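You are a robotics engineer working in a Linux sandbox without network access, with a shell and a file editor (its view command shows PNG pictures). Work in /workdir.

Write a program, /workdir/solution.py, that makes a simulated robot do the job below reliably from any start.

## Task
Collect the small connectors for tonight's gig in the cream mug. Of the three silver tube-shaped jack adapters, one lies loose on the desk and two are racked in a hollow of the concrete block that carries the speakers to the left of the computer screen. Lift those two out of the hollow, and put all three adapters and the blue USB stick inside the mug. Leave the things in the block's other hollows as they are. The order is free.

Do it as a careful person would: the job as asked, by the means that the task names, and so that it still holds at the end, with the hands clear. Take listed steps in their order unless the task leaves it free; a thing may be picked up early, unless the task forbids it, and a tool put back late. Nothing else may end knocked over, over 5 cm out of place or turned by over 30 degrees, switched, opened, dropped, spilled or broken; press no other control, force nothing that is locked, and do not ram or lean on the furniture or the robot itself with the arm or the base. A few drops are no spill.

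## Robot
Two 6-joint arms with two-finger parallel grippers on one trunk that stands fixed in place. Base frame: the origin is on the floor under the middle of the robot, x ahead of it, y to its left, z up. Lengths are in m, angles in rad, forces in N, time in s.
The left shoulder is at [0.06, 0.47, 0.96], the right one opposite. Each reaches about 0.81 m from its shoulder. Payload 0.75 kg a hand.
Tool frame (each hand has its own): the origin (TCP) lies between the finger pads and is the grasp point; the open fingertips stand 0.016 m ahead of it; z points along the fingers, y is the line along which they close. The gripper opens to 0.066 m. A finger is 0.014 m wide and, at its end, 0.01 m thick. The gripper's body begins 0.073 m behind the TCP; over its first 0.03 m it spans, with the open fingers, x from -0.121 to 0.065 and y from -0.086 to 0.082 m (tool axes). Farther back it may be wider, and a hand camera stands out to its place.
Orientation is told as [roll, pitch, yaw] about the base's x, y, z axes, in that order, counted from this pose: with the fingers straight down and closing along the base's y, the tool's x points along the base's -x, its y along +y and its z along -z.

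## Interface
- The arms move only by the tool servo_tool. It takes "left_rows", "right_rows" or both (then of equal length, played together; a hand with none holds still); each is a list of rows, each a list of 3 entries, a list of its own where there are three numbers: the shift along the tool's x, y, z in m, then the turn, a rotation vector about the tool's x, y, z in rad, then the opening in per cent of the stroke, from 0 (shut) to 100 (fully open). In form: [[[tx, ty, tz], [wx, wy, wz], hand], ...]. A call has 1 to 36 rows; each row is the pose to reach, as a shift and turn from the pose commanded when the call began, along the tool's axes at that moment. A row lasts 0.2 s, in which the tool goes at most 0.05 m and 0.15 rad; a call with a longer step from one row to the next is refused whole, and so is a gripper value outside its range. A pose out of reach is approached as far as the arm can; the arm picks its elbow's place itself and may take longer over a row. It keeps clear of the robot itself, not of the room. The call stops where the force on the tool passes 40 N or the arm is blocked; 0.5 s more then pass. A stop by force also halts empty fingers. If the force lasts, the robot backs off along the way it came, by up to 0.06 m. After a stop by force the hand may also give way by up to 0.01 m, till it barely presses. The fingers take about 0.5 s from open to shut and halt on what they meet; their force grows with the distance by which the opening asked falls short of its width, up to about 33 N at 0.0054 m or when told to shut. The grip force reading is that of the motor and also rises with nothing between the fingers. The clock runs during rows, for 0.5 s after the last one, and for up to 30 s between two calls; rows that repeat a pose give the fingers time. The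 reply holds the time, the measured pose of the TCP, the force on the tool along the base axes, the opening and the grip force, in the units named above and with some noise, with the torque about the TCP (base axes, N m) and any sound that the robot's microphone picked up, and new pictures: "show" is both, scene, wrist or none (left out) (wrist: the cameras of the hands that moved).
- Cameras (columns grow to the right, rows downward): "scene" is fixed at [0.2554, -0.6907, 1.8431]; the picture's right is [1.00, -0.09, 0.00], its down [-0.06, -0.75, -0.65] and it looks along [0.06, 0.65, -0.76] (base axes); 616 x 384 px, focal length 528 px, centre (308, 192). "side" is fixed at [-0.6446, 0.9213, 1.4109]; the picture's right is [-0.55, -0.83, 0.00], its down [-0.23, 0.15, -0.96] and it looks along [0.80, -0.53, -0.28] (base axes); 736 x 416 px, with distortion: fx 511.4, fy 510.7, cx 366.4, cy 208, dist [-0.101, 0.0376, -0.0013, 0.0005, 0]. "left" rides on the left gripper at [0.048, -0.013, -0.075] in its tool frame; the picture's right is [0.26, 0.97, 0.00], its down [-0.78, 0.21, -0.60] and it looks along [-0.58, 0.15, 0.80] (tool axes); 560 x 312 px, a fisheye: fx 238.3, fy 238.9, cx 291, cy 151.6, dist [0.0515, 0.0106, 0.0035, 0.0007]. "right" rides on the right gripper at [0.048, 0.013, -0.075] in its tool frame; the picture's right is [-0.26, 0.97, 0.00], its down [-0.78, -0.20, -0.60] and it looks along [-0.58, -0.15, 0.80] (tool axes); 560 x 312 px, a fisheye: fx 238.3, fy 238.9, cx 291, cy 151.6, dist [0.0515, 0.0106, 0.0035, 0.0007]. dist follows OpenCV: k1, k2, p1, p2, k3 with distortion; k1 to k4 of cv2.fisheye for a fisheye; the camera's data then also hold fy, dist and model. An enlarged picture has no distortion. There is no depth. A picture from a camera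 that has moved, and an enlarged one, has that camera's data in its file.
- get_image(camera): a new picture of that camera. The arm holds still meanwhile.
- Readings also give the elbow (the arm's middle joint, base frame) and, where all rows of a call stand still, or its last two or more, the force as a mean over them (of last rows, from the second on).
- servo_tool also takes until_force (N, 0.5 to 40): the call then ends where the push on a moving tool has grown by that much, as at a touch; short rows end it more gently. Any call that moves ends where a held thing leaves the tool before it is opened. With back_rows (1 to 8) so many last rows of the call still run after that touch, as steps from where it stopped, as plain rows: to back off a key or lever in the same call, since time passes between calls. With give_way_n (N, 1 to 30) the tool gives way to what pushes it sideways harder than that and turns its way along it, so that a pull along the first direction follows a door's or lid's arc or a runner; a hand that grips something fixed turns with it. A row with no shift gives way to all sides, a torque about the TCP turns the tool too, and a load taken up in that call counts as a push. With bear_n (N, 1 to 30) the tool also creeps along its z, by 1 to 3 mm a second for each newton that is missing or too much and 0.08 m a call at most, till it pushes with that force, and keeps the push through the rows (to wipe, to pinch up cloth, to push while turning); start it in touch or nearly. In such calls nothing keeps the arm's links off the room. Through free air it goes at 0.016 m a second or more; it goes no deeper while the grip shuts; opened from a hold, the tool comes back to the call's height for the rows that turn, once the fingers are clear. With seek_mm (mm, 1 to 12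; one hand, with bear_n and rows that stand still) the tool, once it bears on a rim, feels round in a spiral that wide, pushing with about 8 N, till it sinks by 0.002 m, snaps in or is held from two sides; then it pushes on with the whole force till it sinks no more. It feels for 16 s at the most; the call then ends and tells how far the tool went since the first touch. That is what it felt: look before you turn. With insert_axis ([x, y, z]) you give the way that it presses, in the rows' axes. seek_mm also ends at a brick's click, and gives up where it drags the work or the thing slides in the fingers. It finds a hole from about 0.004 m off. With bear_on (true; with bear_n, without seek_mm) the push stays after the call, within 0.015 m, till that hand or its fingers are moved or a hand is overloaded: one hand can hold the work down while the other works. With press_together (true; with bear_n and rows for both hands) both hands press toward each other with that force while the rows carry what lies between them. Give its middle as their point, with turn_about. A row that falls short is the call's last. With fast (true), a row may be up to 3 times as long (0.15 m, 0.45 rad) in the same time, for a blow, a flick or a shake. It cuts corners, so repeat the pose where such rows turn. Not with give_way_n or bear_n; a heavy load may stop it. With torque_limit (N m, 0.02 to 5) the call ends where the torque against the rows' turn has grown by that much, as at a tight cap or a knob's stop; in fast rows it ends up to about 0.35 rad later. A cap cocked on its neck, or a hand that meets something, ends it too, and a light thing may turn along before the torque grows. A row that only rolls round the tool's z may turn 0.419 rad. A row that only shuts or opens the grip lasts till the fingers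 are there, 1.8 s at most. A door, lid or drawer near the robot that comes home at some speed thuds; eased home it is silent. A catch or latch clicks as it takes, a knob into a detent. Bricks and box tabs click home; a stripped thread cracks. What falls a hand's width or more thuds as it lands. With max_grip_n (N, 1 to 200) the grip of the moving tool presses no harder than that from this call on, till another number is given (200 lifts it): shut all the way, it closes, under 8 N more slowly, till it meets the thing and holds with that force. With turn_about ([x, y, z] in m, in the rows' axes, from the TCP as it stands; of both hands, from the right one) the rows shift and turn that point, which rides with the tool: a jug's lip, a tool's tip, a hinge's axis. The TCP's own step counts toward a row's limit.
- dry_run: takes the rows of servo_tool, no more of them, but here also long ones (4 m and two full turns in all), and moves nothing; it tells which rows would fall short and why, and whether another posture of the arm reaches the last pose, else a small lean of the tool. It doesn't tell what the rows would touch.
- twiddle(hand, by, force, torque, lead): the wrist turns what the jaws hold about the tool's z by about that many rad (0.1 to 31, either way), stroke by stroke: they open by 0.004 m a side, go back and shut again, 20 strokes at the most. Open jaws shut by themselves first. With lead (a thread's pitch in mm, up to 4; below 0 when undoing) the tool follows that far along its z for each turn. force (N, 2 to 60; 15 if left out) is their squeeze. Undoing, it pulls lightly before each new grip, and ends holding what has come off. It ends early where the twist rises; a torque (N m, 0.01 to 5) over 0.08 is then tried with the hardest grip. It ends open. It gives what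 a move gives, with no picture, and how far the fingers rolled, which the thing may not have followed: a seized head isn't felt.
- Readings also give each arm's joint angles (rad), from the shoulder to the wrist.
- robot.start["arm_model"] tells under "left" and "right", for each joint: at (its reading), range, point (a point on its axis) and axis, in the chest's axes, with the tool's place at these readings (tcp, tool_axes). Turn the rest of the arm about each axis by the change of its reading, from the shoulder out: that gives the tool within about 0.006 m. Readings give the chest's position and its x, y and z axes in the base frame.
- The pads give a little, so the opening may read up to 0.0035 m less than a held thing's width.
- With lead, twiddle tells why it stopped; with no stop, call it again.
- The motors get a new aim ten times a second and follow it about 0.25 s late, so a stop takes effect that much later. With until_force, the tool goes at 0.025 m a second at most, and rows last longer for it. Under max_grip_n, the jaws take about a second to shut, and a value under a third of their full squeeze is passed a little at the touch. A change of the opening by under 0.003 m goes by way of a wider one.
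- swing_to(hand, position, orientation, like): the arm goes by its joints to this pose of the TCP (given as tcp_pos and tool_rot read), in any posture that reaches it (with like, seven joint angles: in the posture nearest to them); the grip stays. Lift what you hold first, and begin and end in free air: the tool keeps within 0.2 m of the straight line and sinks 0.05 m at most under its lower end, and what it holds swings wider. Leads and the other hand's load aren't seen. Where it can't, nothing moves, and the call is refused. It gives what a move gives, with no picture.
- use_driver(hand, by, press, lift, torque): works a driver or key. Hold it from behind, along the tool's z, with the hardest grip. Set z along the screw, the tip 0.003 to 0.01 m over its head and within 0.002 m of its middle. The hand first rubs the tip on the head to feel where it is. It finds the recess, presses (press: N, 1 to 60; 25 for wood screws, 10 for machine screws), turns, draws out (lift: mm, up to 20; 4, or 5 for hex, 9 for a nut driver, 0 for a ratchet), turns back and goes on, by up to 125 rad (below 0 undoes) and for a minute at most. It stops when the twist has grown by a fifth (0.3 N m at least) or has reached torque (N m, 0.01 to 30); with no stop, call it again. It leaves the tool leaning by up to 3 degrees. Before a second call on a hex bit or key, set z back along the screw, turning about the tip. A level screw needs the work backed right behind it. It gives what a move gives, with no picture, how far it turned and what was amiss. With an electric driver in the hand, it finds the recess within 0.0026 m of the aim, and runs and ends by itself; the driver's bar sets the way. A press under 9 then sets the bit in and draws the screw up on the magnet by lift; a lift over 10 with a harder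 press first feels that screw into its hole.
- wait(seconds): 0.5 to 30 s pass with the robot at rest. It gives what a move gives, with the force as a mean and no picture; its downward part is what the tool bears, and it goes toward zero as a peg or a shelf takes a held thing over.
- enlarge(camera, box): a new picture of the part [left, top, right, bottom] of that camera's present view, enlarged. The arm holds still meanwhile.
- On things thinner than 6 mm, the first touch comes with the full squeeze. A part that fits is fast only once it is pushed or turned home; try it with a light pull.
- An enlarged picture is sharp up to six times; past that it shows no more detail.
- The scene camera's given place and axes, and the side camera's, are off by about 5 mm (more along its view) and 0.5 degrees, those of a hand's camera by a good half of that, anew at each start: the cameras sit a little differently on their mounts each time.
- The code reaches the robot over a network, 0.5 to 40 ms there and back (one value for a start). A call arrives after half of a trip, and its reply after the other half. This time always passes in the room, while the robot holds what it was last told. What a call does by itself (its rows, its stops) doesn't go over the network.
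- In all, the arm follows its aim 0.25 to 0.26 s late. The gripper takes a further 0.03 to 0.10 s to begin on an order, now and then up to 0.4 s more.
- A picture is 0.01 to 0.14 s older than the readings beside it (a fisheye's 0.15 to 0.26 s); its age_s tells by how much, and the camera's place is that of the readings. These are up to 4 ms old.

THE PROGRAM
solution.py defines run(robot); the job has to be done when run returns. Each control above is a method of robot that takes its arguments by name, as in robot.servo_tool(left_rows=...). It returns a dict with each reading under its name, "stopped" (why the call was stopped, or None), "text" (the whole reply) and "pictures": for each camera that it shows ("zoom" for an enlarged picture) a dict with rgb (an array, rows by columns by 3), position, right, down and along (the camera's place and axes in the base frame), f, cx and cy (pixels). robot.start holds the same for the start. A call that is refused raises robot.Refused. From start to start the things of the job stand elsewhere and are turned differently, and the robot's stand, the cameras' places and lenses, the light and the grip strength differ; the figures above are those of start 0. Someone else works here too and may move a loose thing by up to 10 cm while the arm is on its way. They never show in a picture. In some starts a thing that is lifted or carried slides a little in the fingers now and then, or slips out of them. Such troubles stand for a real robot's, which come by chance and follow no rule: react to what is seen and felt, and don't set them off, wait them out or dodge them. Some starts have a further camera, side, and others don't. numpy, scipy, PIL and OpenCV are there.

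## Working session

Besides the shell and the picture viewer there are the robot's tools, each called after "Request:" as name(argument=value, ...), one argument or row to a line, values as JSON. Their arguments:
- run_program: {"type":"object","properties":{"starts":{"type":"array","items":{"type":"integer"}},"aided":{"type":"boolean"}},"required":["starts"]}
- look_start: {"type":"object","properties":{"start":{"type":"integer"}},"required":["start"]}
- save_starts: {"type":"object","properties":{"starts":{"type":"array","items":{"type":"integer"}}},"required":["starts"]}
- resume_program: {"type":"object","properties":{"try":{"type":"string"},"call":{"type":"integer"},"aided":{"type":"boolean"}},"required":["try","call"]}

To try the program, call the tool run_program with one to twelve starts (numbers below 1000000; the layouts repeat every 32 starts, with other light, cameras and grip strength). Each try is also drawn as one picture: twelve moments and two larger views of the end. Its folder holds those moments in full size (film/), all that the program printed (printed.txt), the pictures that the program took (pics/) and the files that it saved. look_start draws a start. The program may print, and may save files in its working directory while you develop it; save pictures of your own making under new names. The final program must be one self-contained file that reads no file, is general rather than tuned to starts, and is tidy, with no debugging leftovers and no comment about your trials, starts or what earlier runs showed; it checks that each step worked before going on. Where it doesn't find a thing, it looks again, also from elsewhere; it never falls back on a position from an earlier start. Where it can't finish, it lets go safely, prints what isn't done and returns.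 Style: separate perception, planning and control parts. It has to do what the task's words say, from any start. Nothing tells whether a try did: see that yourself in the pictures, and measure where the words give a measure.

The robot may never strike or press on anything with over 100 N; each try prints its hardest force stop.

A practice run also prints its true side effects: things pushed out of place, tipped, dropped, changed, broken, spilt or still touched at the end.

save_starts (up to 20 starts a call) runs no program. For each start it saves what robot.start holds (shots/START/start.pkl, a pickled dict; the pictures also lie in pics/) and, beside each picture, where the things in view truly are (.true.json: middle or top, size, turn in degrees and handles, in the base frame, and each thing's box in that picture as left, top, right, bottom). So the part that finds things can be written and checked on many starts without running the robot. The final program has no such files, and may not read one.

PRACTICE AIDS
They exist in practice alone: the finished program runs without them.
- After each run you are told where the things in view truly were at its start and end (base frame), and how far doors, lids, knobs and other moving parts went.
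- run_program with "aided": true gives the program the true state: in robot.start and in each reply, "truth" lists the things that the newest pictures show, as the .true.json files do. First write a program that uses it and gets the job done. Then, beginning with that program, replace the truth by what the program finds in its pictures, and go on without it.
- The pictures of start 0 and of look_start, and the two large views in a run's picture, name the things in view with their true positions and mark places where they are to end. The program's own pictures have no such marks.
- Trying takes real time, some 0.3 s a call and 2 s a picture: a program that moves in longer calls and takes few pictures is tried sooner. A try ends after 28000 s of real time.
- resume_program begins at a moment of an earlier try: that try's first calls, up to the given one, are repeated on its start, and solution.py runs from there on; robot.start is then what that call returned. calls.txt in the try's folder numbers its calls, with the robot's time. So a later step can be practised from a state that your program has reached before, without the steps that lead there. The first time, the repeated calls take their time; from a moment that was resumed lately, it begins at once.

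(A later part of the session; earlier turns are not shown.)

View /workdir/tmp/z.png

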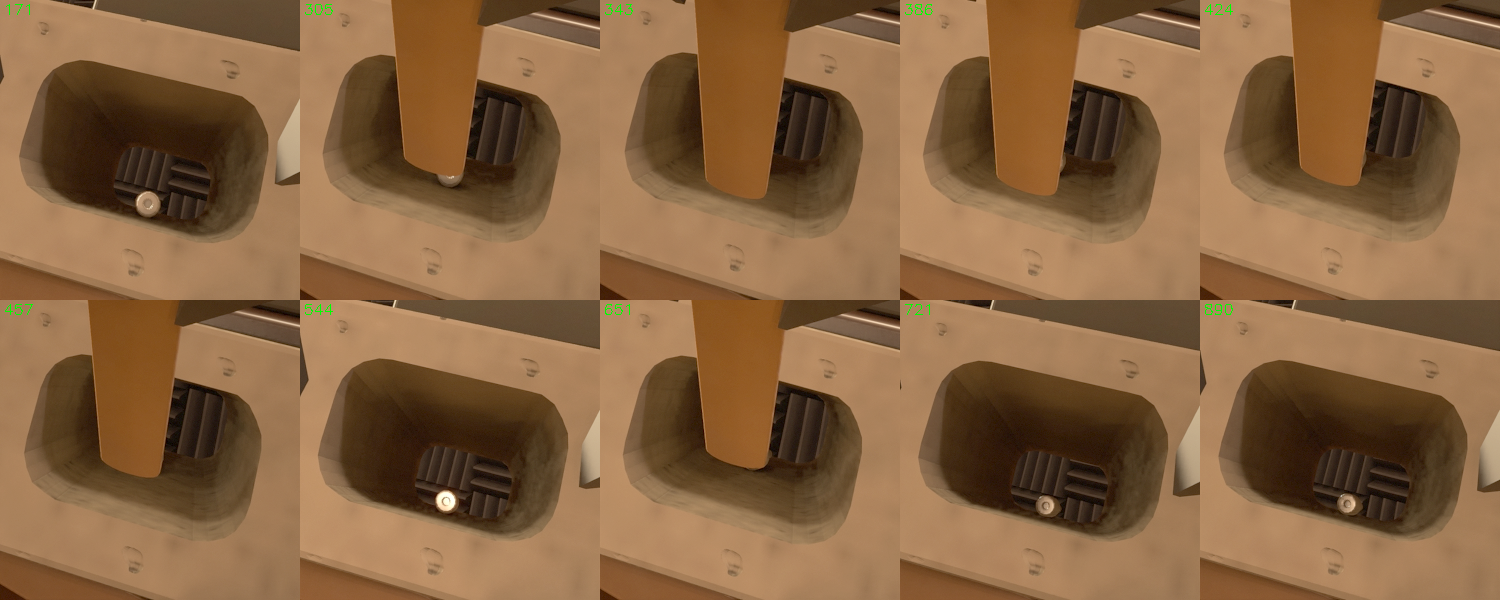

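```bash
cd /workdir; ls; wc -l src/*.py; cat mk.sh
```

```text
dev
mk.sh
mont.py
pics
runs
shots
solution.py
src
start0
summ.py
tmp
   331 src/10_geometry.py
   172 src/20_camera.py
   113 src/25_block.py
   195 src/30_desk.py
    82 src/35_shim.py
   474 src/40_planning.py
   210 src/50_control.py
   601 src/60_job.py
  2178 total
#!/bin/sh
# mk.sh [dev files...]: build solution.py
cd /workdir; cat src/*.py "$@" > solution.py; python3 -c "import solution" && rm -rf __pycache__
```

```bash
cd /workdir; cat src/60_job.py
```

```text
# =============================================================================
# The job
# =============================================================================

PARKED = pose((0.2, -0.55, 1.15), FINGERS_DOWN)
CALIBRATION_POSES = [pose((0.3, 0.55, 1.1), pointing(heading * DEG, dip * DEG))
                     for heading, dip in ((55, 28), (75, 40), (30, 60))]
SURVEY_POSES = [pose(position, pointing(heading * DEG, 25 * DEG)) for position, heading in
                (((0.33, 0.25, 1.08), 10), ((0.33, 0.45, 1.08), 15), ((0.3, 0.1, 1.1), 25), ((0.33, 0.65, 1.1), 10))]
DESK_SPOTS = (      # in the workplace's frame: ahead, left, and how far round the spot to look from
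    (-0.15, -0.19, 0), (-0.17, -0.03, 0), (-0.06, -0.13, 0.5), (-0.18, -0.33, 0), (-0.06, -0.28, -0.5),
    (-0.15, -0.19, 0.9), (-0.15, -0.19, -0.9))
HOLLOW_VIEWPOINTS = ((-0.06, 0.038, 0.03), (-0.06, -0.033, 0.03), (-0.055, 0.0, 0.02))
SHELF_SPOTS = ((0.07, -0.47, 0), (0.07, -0.47, 0.6), (0.07, -0.33, 0), (0.07, -0.62, 0))
BEHIND_SHIM = np.array([-0.08, 0, 0.04])   # how a viewpoint shifts when the hand holds the shim
OVER_SHIM = hand_at((0.03, 0, 0.015), 42 * DEG, -55 * DEG)      # in the shim's frame
MOST_RAKES = 4
MOST_LOANS = 3
MOST_STROKES = 5
VAGUENESS = np.array([0.018, 0.003, 0.003])     # of a deep barrel face that is seen from behind the shim
SIGHT_DEPTH = 0.038     # with the fingers deeper in, the camera is too close to the block
MOST_TRIES = 5


class Job:
    def __init__(self, robot):
        self.robot = robot
        self.arm = Arm(robot, "left")
        self.eyes = Eyes(robot, self.arm)
        self.helper = Eyes(robot, Arm(robot, "right"))
        self.room = None
        self.mug_known = False
        self.mug_offset = np.zeros(3)       # how far the hand has slid it
        self.way_out = None
        self.wanted = {ADAPTER: 3, STICK: 1}
        self.left_racked = 0
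        self.loans = MOST_LOANS             # how often the shim may still be borrowed
        self.shim_home = None
        self.shim_borrowed = False

    # --- the order of work ---------------------------------------------------

    def run(self):
        preparations = self.park_other_arm, self.calibrate, self.locate_block, self.locate_mug
        if all(self.persist(step) for step in preparations):
            self.collect()
        if self.arm.held:
            self.persist(self.put_down)
        if not self.mug_in_place():
            self.persist(lambda: self.slide_mug(-self.mug_offset))
        self.persist(self.stand_clear)
        self.report()

    def report(self):
        missing = ", ".join(f"{count} x {shape.name}" for shape, count in self.wanted.items() if count)
        print(f"Not seen to go into the mug: {missing}." if missing else "All four connectors are in the mug.")
        if self.left_racked:
            print(f"Still in the hollow, out of the fingers' reach: {self.left_racked} x {ADAPTER.name}.")
        if self.shim_borrowed:
            print("The wooden shim was not seen back on the shelf.")
        if not self.mug_in_place():
            print("The mug is not back in its place.")

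    def collect(self):
        """Empty the hollow and the desk; go round again for what has gone astray."""
        sources = [self.fetch_racked] + [functools.partial(self.fetch_loose, shape) for shape in self.wanted]
        for _ in range(3):
            for fetch in sources:
                for _ in range(MOST_TRIES):
                    self.persist(fetch)
                    if not self.arm.held:
                        break
                    shape = self.arm.held.shape
                    fit = shape in self.wanted and is_square(shape, self.arm.opening)
                    self.persist(self.deliver if fit else self.put_down)
                    if self.arm.held:
                        return
            if not any(self.wanted.values()):
                return

    def persist(self, step):
        """Try a step until it works, and tell whether it did."""
        for _ in range(MOST_TRIES):
            try:
                step()
                return True
            except (Setback, self.robot.Refused) as setback:
                print(f"Setback: {setback}")
                with contextlib.suppress(Setback, self.robot.Refused):
                    self.back_out()
        return False

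    def back_out(self):
        if self.way_out:
            self.way_out()
            self.way_out = None

    def go(self, target):
        self.back_out()
        self.arm.travel(target, self.room)

    def grip(self, connector, frame=np.eye(4)):
        """Shut the fingers on a connector whose pose is given in that frame."""
        before = self.arm.opening
        if not self.arm.feels_something():
            self.arm.set_opening(before)
            raise Setback(f"the fingers did not get the {connector.shape.name}")
        self.arm.held = as_held(connector, inverse(frame) @ self.arm.tool, self.arm.opening)

    # --- getting ready, and ending -------------------------------------------

    def park_other_arm(self):
        self.helper.arm.travel(PARKED)

    def calibrate(self):
        for tool in CALIBRATION_POSES:
            self.arm.travel(tool)
            self.arm.set_opening(STROKE)
            self.eyes.mount = np.eye(4)
            round_tips = lattice((-0.015, 0.015), (-0.04, 0.04), (0, -0.015))
            views = [self.eyes.look(), self.eyes.look_closely(place(self.arm.tool, TIP + round_tips))]
            self.arm.set_opening(0.022)
            views.append(self.eyes.look_closely(place(self.arm.tool, TIP + 0.6 * round_tips)))
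            self.eyes.mount, merit = find_mount(views)
            if merit > 0.55:
                return
        raise Setback("the camera does not make out the fingers")

    def locate_block(self):
        for tool in SURVEY_POSES:
            self.arm.travel(tool)
            self.arm.set_opening(STROKE)
            block, merit = find_block(self.eyes.look())
            if merit > 0.76:
                self.room = Room(block)
                return
        raise Setback("the concrete block was not found")

    def put_down(self):
        """Lay what the hand holds on a free part of the desk."""
        self.back_out()
        if self.arm.held:
            hand = self.arm.hand()
            tool = plan_put_down(self.room, self.arm.tool, hand)
            self.go(stand_off(tool, hand))
            self.way_out = self.rise
            self.arm.move(backed_up_to(tool, hand, self.room.desk + 0.02), 0.1, 0.003)
            self.arm.touch_down(0.06)
            self.arm.release(self.arm.opening + 0.015)

    def stand_clear(self):
        self.go(SURVEY_POSES[0])

    # --- the hollow ----------------------------------------------------------

    def fetch_racked(self):
        """Take an adapter out of the hollow; one that the fingers cannot get at is pulled forward first."""
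        while self.wanted[ADAPTER] and not self.arm.held:
            faces = self.look_into_hollow()
            face, grasp = first_to_grasp(self.room, faces)
            self.left_racked = 0 if grasp else len(faces)
            if grasp:
                self.take_barrel(face, grasp)
            elif faces and self.loans:
                self.use_shim(faces[0])
            else:
                return

    def sight_block(self):
        block, merit = follow_block(self.eyes.look(), self.room.block)
        if merit < 0.6:
            raise Setback("the block's hollows were not recognised")
        self.room.block = self.eyes.wide.block = block

    def steer(self, target, within=0.001):
        """Bring the hand to a pose in the block's frame, by eye."""
        for _ in range(3):
            self.arm.move(self.room.block @ target, 0.025)
            if place(target, HEEL)[0] > SIGHT_DEPTH:
                return
            self.sight_block()
            if np.linalg.norm(place(self.arm.tool, TIP) - place(self.room.block @ target, TIP)) < within:
                return

    def in_block_frame(self):
        return inverse(self.room.block) @ self.arm.tool

    def draw_back(self, depth=-0.05):
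        """Lift the fingers a little and draw them straight back until the heel is at that depth."""
        here = self.in_block_frame()
        way = place(here, HEEL)[0] - depth
        if way > 0:
            self.arm.move(self.room.block @ shifted(here, (-min(way, 0.006), 0, 0.002)), within=0.003)
            self.arm.move(self.room.block @ shifted(here, (-way, 0, 0.005)), within=0.003)

    def leave_hollow(self):
        """Draw the hand out and to the right, so that an adapter is not carried over the recorder's buttons."""
        here = self.in_block_frame()
        depth, aside, _ = place(here, HEEL)
        if self.arm.held and self.arm.held.shape == SHIM:
            self.draw_back(BEHIND_SHIM[0] - 0.05)
            self.arm.move(self.room.block @ hand_at(BEHIND_SHIM + (-0.13, 0, 0.05), 25 * DEG), 0.2, 0.01)
            return
        if self.arm.held and depth > -0.03:
            self.draw_back(WAY_OUT[0, 0])
            shift = min(WAY_OUT[0, 0] - depth, -0.002), WAY_OUT[0, 1] - aside, 0.005
            self.arm.move(self.room.block @ shifted(here, shift), within=0.0015)
        else:
            self.draw_back()
        self.arm.move(self.room.block @ hand_at(np.r_[WAY_OUT[1], 0.025], 20 * DEG), 0.2, 0.01)

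    def look_into_hollow(self):
        """The faces of the adapters in the hollow, those nearest to the way out first."""
        aloof = BEHIND_SHIM if self.arm.held else np.zeros(3)
        if self.way_out == self.leave_hollow:
            self.draw_back(aloof[0] - 0.05)
        else:
            self.go(self.room.block @ hand_at(aloof + (-0.13, 0, 0.05), 25 * DEG))
            self.sight_block()
            self.way_out = self.leave_hollow
        if not self.arm.held:
            self.arm.set_opening(STROKE)
        views = []
        for heel in HOLLOW_VIEWPOINTS:
            self.arm.move(self.room.block @ hand_at(aloof + heel, 20 * DEG), 0.1, 0.004)
            self.sight_block()
            views.append(self.eyes.look_closely(place(self.room.block, 1.15 * MOUTHS[0])))
            views[-1].block = self.room.block
        faces = [face for merit, face in find_barrel_faces(views) if merit > (0.36 if self.arm.held else 0.42)]
        return sorted(faces, key=lambda face: face[0] + face[1] / 2)

    def enter(self, target, lead, face):
        """Steer along the hollow to just above a pose, halting with the leading point before the mouth and a deep face.

        The way begins a little nearer to the middle, away from the mouth's edge.
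        """
        above, (depth, aside, _) = raised(target, self.arm.hand()), place(target, lead)
        self.steer(shifted(above, (min(face[0], 0) - 0.012 - depth, np.clip(-aside, -0.003, 0.003), 0)), 0.002)
        if face[0] > 0.018:
            self.steer(shifted(above, (face[0] - 0.008 - depth) * X), 0.002)
        self.steer(above, 0.002)

    def take_barrel(self, face, grasp):
        self.arm.set_opening(grasp.opening)
        self.enter(grasp.tool, HEEL, face)
        self.arm.press(self.room.block @ shifted(grasp.tool, -AMPLE_GAP * Z))
        self.grip(Item(ADAPTER, pose(np.r_[face[:2], AXIS_HEIGHT])), self.room.block)

    # --- the shim ------------------------------------------------------------

    def use_shim(self, face):
        """Borrow the shim from the shelf, which only the right hand reaches, for one adapter; then put it back."""
        lend, give_back = (functools.partial(self.pass_shim, *pair, itertools.cycle(MEETINGS))
                           for pair in ((self.helper, self.eyes), (self.eyes, self.helper)))
        self.go(backed(MEETINGS[0] @ SHIM_HOLDS["left"], 0.12))
        if self.persist(self.take_shim) and self.persist(lend):
            self.loans -= 1
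            self.persist(lambda: self.pull_forward(face))
        else:
            self.loans = 0
        if self.arm.held:
            self.persist(give_back)
        if self.helper.arm.held:
            self.persist(self.lay_shim_back)
        self.persist(self.park_other_arm)

    def sight_shim(self, eyes, guess, leeway):
        """The shim's pose near a guess, from an enlarged picture."""
        eyes.look(past_load=True)
        shim, merit = follow_shim(eyes.look_closely(around(place(guess, SHIM.points()), leeway)), guess, leeway)
        if merit < 0.7:
            raise Setback("the shim is not where it was")
        return shim

    def sight_held_shim(self):
        shim, merit = fit_held_shim(self.eyes.look(past_load=True), self.arm.tool @ self.arm.held.pose)
        if merit < 0.4:
            raise Setback("the shim was not made out in the fingers")
        self.arm.held = Item(SHIM, inverse(self.arm.tool) @ shim)

    def search_shim(self):
        eyes, arm = self.helper, self.helper.arm
        for ahead, left, round_by in SHELF_SPOTS:
            spot = place(self.room.frame, (ahead, left, BLOCK_FOOT))
            tool = plan_view(self.room, spot, round_by, arm.side)
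            if tool is not None:
                arm.travel(tool, self.room)
                arm.set_opening(STROKE)
                shim, merit = find_shim(eyes.look(), spot, 0.12)
                if merit > 0.7:
                    return shim
        raise Setback("no shim was found on the shelf")

    def take_shim(self):
        """Grip the shim's end by its edges; if the hand cannot get square to it, rake the shim nearer first."""
        arm, shim = self.helper.arm, self.stand_before_shim(self.search_shim(), OVER_SHIM)
        if self.shim_home is None:
            self.shim_home = shim
        for _ in range(MOST_RAKES):
            rake = plan_rake(shim, self.shim_home)
            if not rake:
                break
            start, way = rake
            self.land(start, 0)
            arm.bear_down(way)
            self.back_out()
            shim = self.stand_before_shim(shifted(shim, 0.5 * way), OVER_SHIM)
        shim = self.stand_before_shim(shim, plan_shim_grip(shim))
        hold = plan_shim_grip(shim)
        arm.move(backed(shim @ hold, 0.06), within=0.002)
        shim, _ = fit_shim(self.helper.look(), shim, [0.004] * 3 + [0.005] * 3)
        self.land(shim @ hold, SHIM_OPENING)
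        arm.set_opening(SHIM.width + 0.008)
        arm.bear_down()
        self.grip_shim(arm)
        self.shim_borrowed = True
        self.back_out()

    def stand_before_shim(self, shim, tool):
        """Look at the shim from where the way to a pose in its frame begins."""
        self.helper.arm.travel(backed(shim @ tool, 0.11), self.room)
        self.helper.arm.set_opening(STROKE)
        return self.sight_shim(self.helper, shim, 0.03)

    def land(self, tool, opening):
        """Bring the right hand down on the shelf."""
        arm, self.way_out = self.helper.arm, self.leave_shelf
        arm.set_opening(opening)
        arm.move(shifted(tool, 0.016 * Z), within=0.0015)
        arm.touch_down(0.05)

    def grip_shim(self, arm):
        if not arm.feels_something() or abs(arm.opening - SHIM.width) > 0.004:
            arm.set_opening(SHIM_OPENING)
            raise Setback("the fingers did not get the shim")
        arm.held = Item(SHIM, inverse(SHIM_HOLDS[arm.side]))

    def leave_shelf(self):
        arm = self.helper.arm
        arm.move(shifted(arm.tool, 0.01 * Z), 0.025, 0.005)
        arm.move(shifted(backed(arm.tool, 0.04), 0.03 * Z), 0.1, 0.01)

    def pass_shim(self, giver, taker, meetings):
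        """Hand the shim over in the air: the giver holds it out, and the taker steers round its free end."""
        if not giver.arm.held:
            raise Setback("the shim is lost")
        arm, hold, shim = taker.arm, SHIM_HOLDS[taker.arm.side], next(meetings)
        self.back_out()
        arm.travel(backed(shim @ hold, 0.12), self.room)
        arm.set_opening(STROKE)
        giver.arm.travel(shim @ inverse(giver.arm.held.pose), self.room)
        self.way_out = functools.partial(arm.move, arm.tool, 0.1, 0.01)
        for distance, leeway in ((0.07, 0.036), (0.035, 0.009), (0, 0.009)):
            arm.move(backed(shim @ hold, distance), within=0.0015)
            shim = self.sight_shim(taker, shim, leeway)
        arm.move(shim @ hold)
        self.grip_shim(arm)
        self.way_out = None
        giver.arm.release(SHIM_OPENING)
        giver.arm.move(backed(giver.arm.tool, 0.1), 0.1, 0.01)

    def pull_forward(self, known):
        """Stroke the nearest adapter to the front with the shim, until the fingers can get at one.

        The shim keeps the camera farther off, so the first stroke goes by the known face, unless that has moved.
        """
        if not self.arm.held:
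            return
        for stroke in range(MOST_STROKES):
            faces = self.look_into_hollow()
            if stroke == 0 and (not faces or (np.abs(faces[0] - known) < VAGUENESS).all()):
                faces = [known]
            if not faces or any(is_handy(self.room, face) for face in faces):
                return
            self.sight_held_shim()
            over, down, drawn = plan_stroke(self.room, self.arm.held, self.arm.opening, faces[0])
            self.enter(over, self.arm.held.at(0), faces[0])
            self.arm.press(self.room.block @ down)
            self.arm.press(self.room.block @ drawn, 0.025)
            self.arm.move(self.room.block @ shifted(drawn, (0.002, 0, 0.013)), within=0.002)

    def lay_shim_back(self):
        arm, shim = self.helper.arm, plan_shim_return(self.shim_home)
        if arm.held:
            tool = shim @ SHIM_HOLDS[arm.side]
            arm.travel(shifted(backed(tool, 0.07), 0.02 * Z), self.room)
            self.land(shifted(tool, 0.008 * Z), 0)
            arm.release(0.03)
            self.back_out()
        self.stand_before_shim(shim, OVER_SHIM)
        self.shim_borrowed = False

    # --- the desk ------------------------------------------------------------

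    def desk_views(self, spots):
        """Look at these spots of the desk one after the other: yields the spot and the picture."""
        for ahead, left, round_by in spots:
            spot = self.room.spot(ahead, left)
            tool = plan_view(self.room, spot, round_by)
            if tool is not None:
                self.go(tool)
                if not self.arm.held:
                    self.arm.set_opening(STROKE)
                yield spot, self.eyes.look()

    def search(self, shape):
        """A connector of this shape on the desk, or None. One look will do if none is missing."""
        self.locate_mug()
        missing = self.wanted[shape] > (self.left_racked if shape == ADAPTER else 0)
        for spot, view in self.desk_views(DESK_SPOTS if missing else DESK_SPOTS[:1]):
            self.note_mug(view)
            for merit, guess in find_connectors(view, shape, spot, 0.16, 0.0015, count=4):
                middle = guess.middle()
                if merit > 0.24 and self.room.on_desk(middle) and self.room.in_sight(view.camera[:3, 3], middle):
                    zoom = self.eyes.look_closely(middle + circle(0.06))
                    merit, found = find_connectors(zoom, shape, middle - shape.height / 2 * Z, 0.012, 0.001)[0]
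                    if merit > 0.48:
                        return with_plug(zoom, found) if shape.blue else found
        return None

    def sight_connector(self, view, connector, desk, reach):
        """The connector as this picture shows it, lying on a desk at that level."""
        middle, camera = connector.middle(), view.camera[:3, 3]
        level = desk + connector.shape.height / 2
        spot = camera + (middle - camera) * (level - camera[2]) / (middle[2] - camera[2])
        heading = heading_of(connector.pose[:3, 0])
        merit, found = find_again(view, connector.shape, np.r_[spot[:2], desk], reach, heading)
        if merit < 0.3:
            raise Setback(f"the {connector.shape.name} is not where it was")
        return found

    def fetch_loose(self, shape):
        connector = None if self.arm.held else self.search(shape)
        if connector:
            self.pick_up(*self.line_up(connector))

    def make_room(self, connector):
        """A grasp for a connector. If the mug leaves only an awkward one, it is slid aside first."""
        self.locate_mug()
        grasp = plan_desk_grasp(self.room, connector, EASY_COST)
        if grasp is None:
            others = [self.search(shape) for shape, count in self.wanted.items() if count and shape != connector.shape]
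            shift = plan_mug_shift(self.room, connector, filter(None, others), self.arm.joints)
            if shift is not None:
                self.slide_mug(shift)
            grasp = plan_desk_grasp(self.room, connector)
        if grasp is None:
            raise Setback(f"the hand has no room at the {connector.shape.name}")
        return grasp

    def line_up(self, connector):
        """Bring the hand over a connector, in a way that leaves it room: gives the connector and the grasp."""
        for last in (False, False, True):
            grasp, before = self.make_room(connector), connector.middle()
            hand = hand_points(grasp.opening)
            self.go(stand_off(connector.pose @ grasp.tool, hand))
            view = self.eyes.look()
            connector = self.sight_connector(view, connector, connector.ground(), 0.035)
            drift = connector.middle() - before
            if not self.note_mug(view) and np.linalg.norm(drift) < 0.015:    # an error of the readings shifts both
                self.room.mug = shifted(self.room.mug, drift)
            gap = approach_gap(self.room, connector.pose @ grasp.tool, hand)
            if gap > 0 if last else gap > min(grasp.gap - 0.002, 0.006) and self.mug_known:
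                return connector, grasp
        raise Setback(f"the hand has no room at the {connector.shape.name}")

    def pick_up(self, connector, grasp):
        """Steer the fingers down round a connector, without turning the hand, and shut them."""
        shape, desk, hand = connector.shape, connector.ground(), hand_points(grasp.opening)
        axes, tip = (connector.pose @ grasp.tool)[:3, :3], place(grasp.tool, TIP)

        def above(level):
            return backed_up_to(pose(place(connector.pose, tip), axes) @ pose(-TIP), hand, level)

        self.arm.set_opening(grasp.opening)
        self.way_out = self.rise
        for height in (0.06, 0.025):
            self.arm.move(above(desk + height), 0.08, 0.002)
            connector = self.sight_connector(self.eyes.look(), connector, desk, 0.015)
        level = desk + 0.014
        for tolerance in (0.004, 0.005, 0.007):
            self.arm.move(above(level), within=0.001)
            desk = self.arm.touch_down(0.05, axes[:, 2])
            connector = self.sight_connector(self.eyes.look(), connector, desk, 0.012)
            miss = place(inverse(connector.pose), place(self.arm.tool, TIP)) - tip
            if np.abs(miss[:2]).max() < tolerance:
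                break
            level = desk + 0.005
            self.arm.move(backed_up_to(self.arm.tool, hand, level), within=0.003)
        else:
            raise Setback(f"the fingers did not get round the {shape.name}")
        lean = abs(self.arm.tool[2, 1])
        if lean * grasp.opening > 0.005:    # the lower finger of a leaning hand leaves the desk as it closes
            self.arm.set_opening((grasp.opening + shape.width) / 2)
        self.arm.press(shifted(self.arm.tool, -(0.001 + lean * (grasp.opening - shape.width)) * Z))
        self.grip(connector)

    def rise(self):
        """Draw back along the fingers to the height for travel."""
        self.arm.move(backed_up_to(self.arm.tool, self.arm.hand(), self.room.desk + TRAVEL_HEIGHT), 0.1, 0.005)

    # --- the mug -------------------------------------------------------------

    def locate_mug(self):
        """Find the mug and its handle, unless they are known."""
        if self.mug_known:
            return
        for spot, view in self.desk_views(DESK_SPOTS):
            mug, merit = find_mug(view, spot, 0.2, 0.04)
            if merit > 0.2:
                foot = np.r_[mug[:2, 3], spot[2]]
                tool = plan_view(self.room, foot + 0.04 * Z)
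                if tool is not None:
                    self.go(tool)
                    view = self.eyes.look()
                    mug, merit = find_mug(view, foot, 0.12, 0.04)
            if merit > 0.45:
                self.room.mug, self.mug_known = with_handle(view, mug), True
                return
        raise Setback("the mug was not found")

    def note_mug(self, view, reach=0.13):
        """Follow the mug if the picture shows it, and tell whether it does. Moved far, it may have turned too."""
        mug, merit = find_mug(view, self.room.mug[:3, 3], reach)
        if merit > 0.42:
            shift = mug[:3, 3] - self.room.mug[:3, 3]
            self.room.mug = shifted(self.room.mug, shift)
            self.mug_known &= np.linalg.norm(shift[:2]) < 0.04
        return merit > 0.42

    def sight_mug(self, reach):
        if not (self.note_mug(self.eyes.look(), reach) and self.mug_known):
            self.mug_known = False
            raise Setback("the mug is not where it was")

    def enter_mug(self, entry, hand):
        """Steer the hand down to a pose that counts from the mug's foot."""
        self.go(way_into_mug(self.room.mug, entry, hand)[0])
        self.sight_mug(0.13)
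        self.way_out = self.rise
        self.arm.move(way_into_mug(self.room.mug, entry, hand)[1], 0.08, 0.002)
        self.sight_mug(0.02)
        _, over, inside = way_into_mug(self.room.mug, entry, hand)
        self.arm.move(over, within=0.001)
        self.way_out = self.leave_mug
        self.arm.move(inside, within=0.002)

    def leave_mug(self):
        above = self.room.mug[2, 3] + MUG_HEIGHT + 0.032 - lowest(self.arm.tool, self.arm.hand())
        self.arm.move(shifted(self.arm.tool, above * Z), 0.1, 0.005)

    def mug_in_place(self):
        return np.linalg.norm(self.mug_offset) < 0.015

    def slide_mug(self, shift):
        """Take the mug by its wall and slide it over the desk."""
        self.locate_mug()
        entry = plan_pinch(self.room, shift, self.arm.joints)
        if entry is None or self.arm.held:
            raise Setback("the hand cannot take the mug")
        self.arm.set_opening(PINCH_OPENING)
        self.enter_mug(entry, hand_points(PINCH_OPENING))
        start, mug, offset = self.arm.tool, self.room.mug, self.mug_offset
        try:
            if self.arm.feels_something():
                self.arm.move(shifted(start, shift), within=0.003)
        finally:
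            self.room.mug = shifted(mug, (self.arm.tool - start)[:3, 3])
            self.arm.set_opening(PINCH_OPENING)
            self.back_out()
            self.mug_known &= self.note_mug(self.eyes.look())
            self.mug_offset = offset + (self.room.mug - mug)[:3, 3] * [1, 1, 0]
        if np.linalg.norm(self.mug_offset - offset - shift) > 0.015:
            raise Setback("the mug did not follow the hand")

    def deliver(self):
        """Lower the held connector into the mug and let it go there."""
        self.back_out()
        held = self.arm.held
        if not held:
            return
        self.locate_mug()
        opening = max(self.arm.opening, held.shape.width) + RELEASE_PLAY
        hand = np.vstack([hand_points(opening), held.points()])
        self.enter_mug(plan_release(self.room, hand, held, self.arm.joints), hand)
        load = place(inverse(self.room.mug) @ self.arm.tool, held.middle())
        if load[2] > MUG_HEIGHT or np.linalg.norm(load[:2]) > MUG_ROOM:
            raise Setback(f"the {held.shape.name} did not get into the mug")
        self.arm.release(opening)
        self.back_out()
        if self.arm.feels_something():
            self.arm.held = held
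            raise Setback(f"the {held.shape.name} is still in the fingers")
        self.wanted[held.shape] = max(self.wanted[held.shape] - 1, 0)
        print(f"A {held.shape.name} is in the mug.")


def run(robot):
    Job(robot).run()
```

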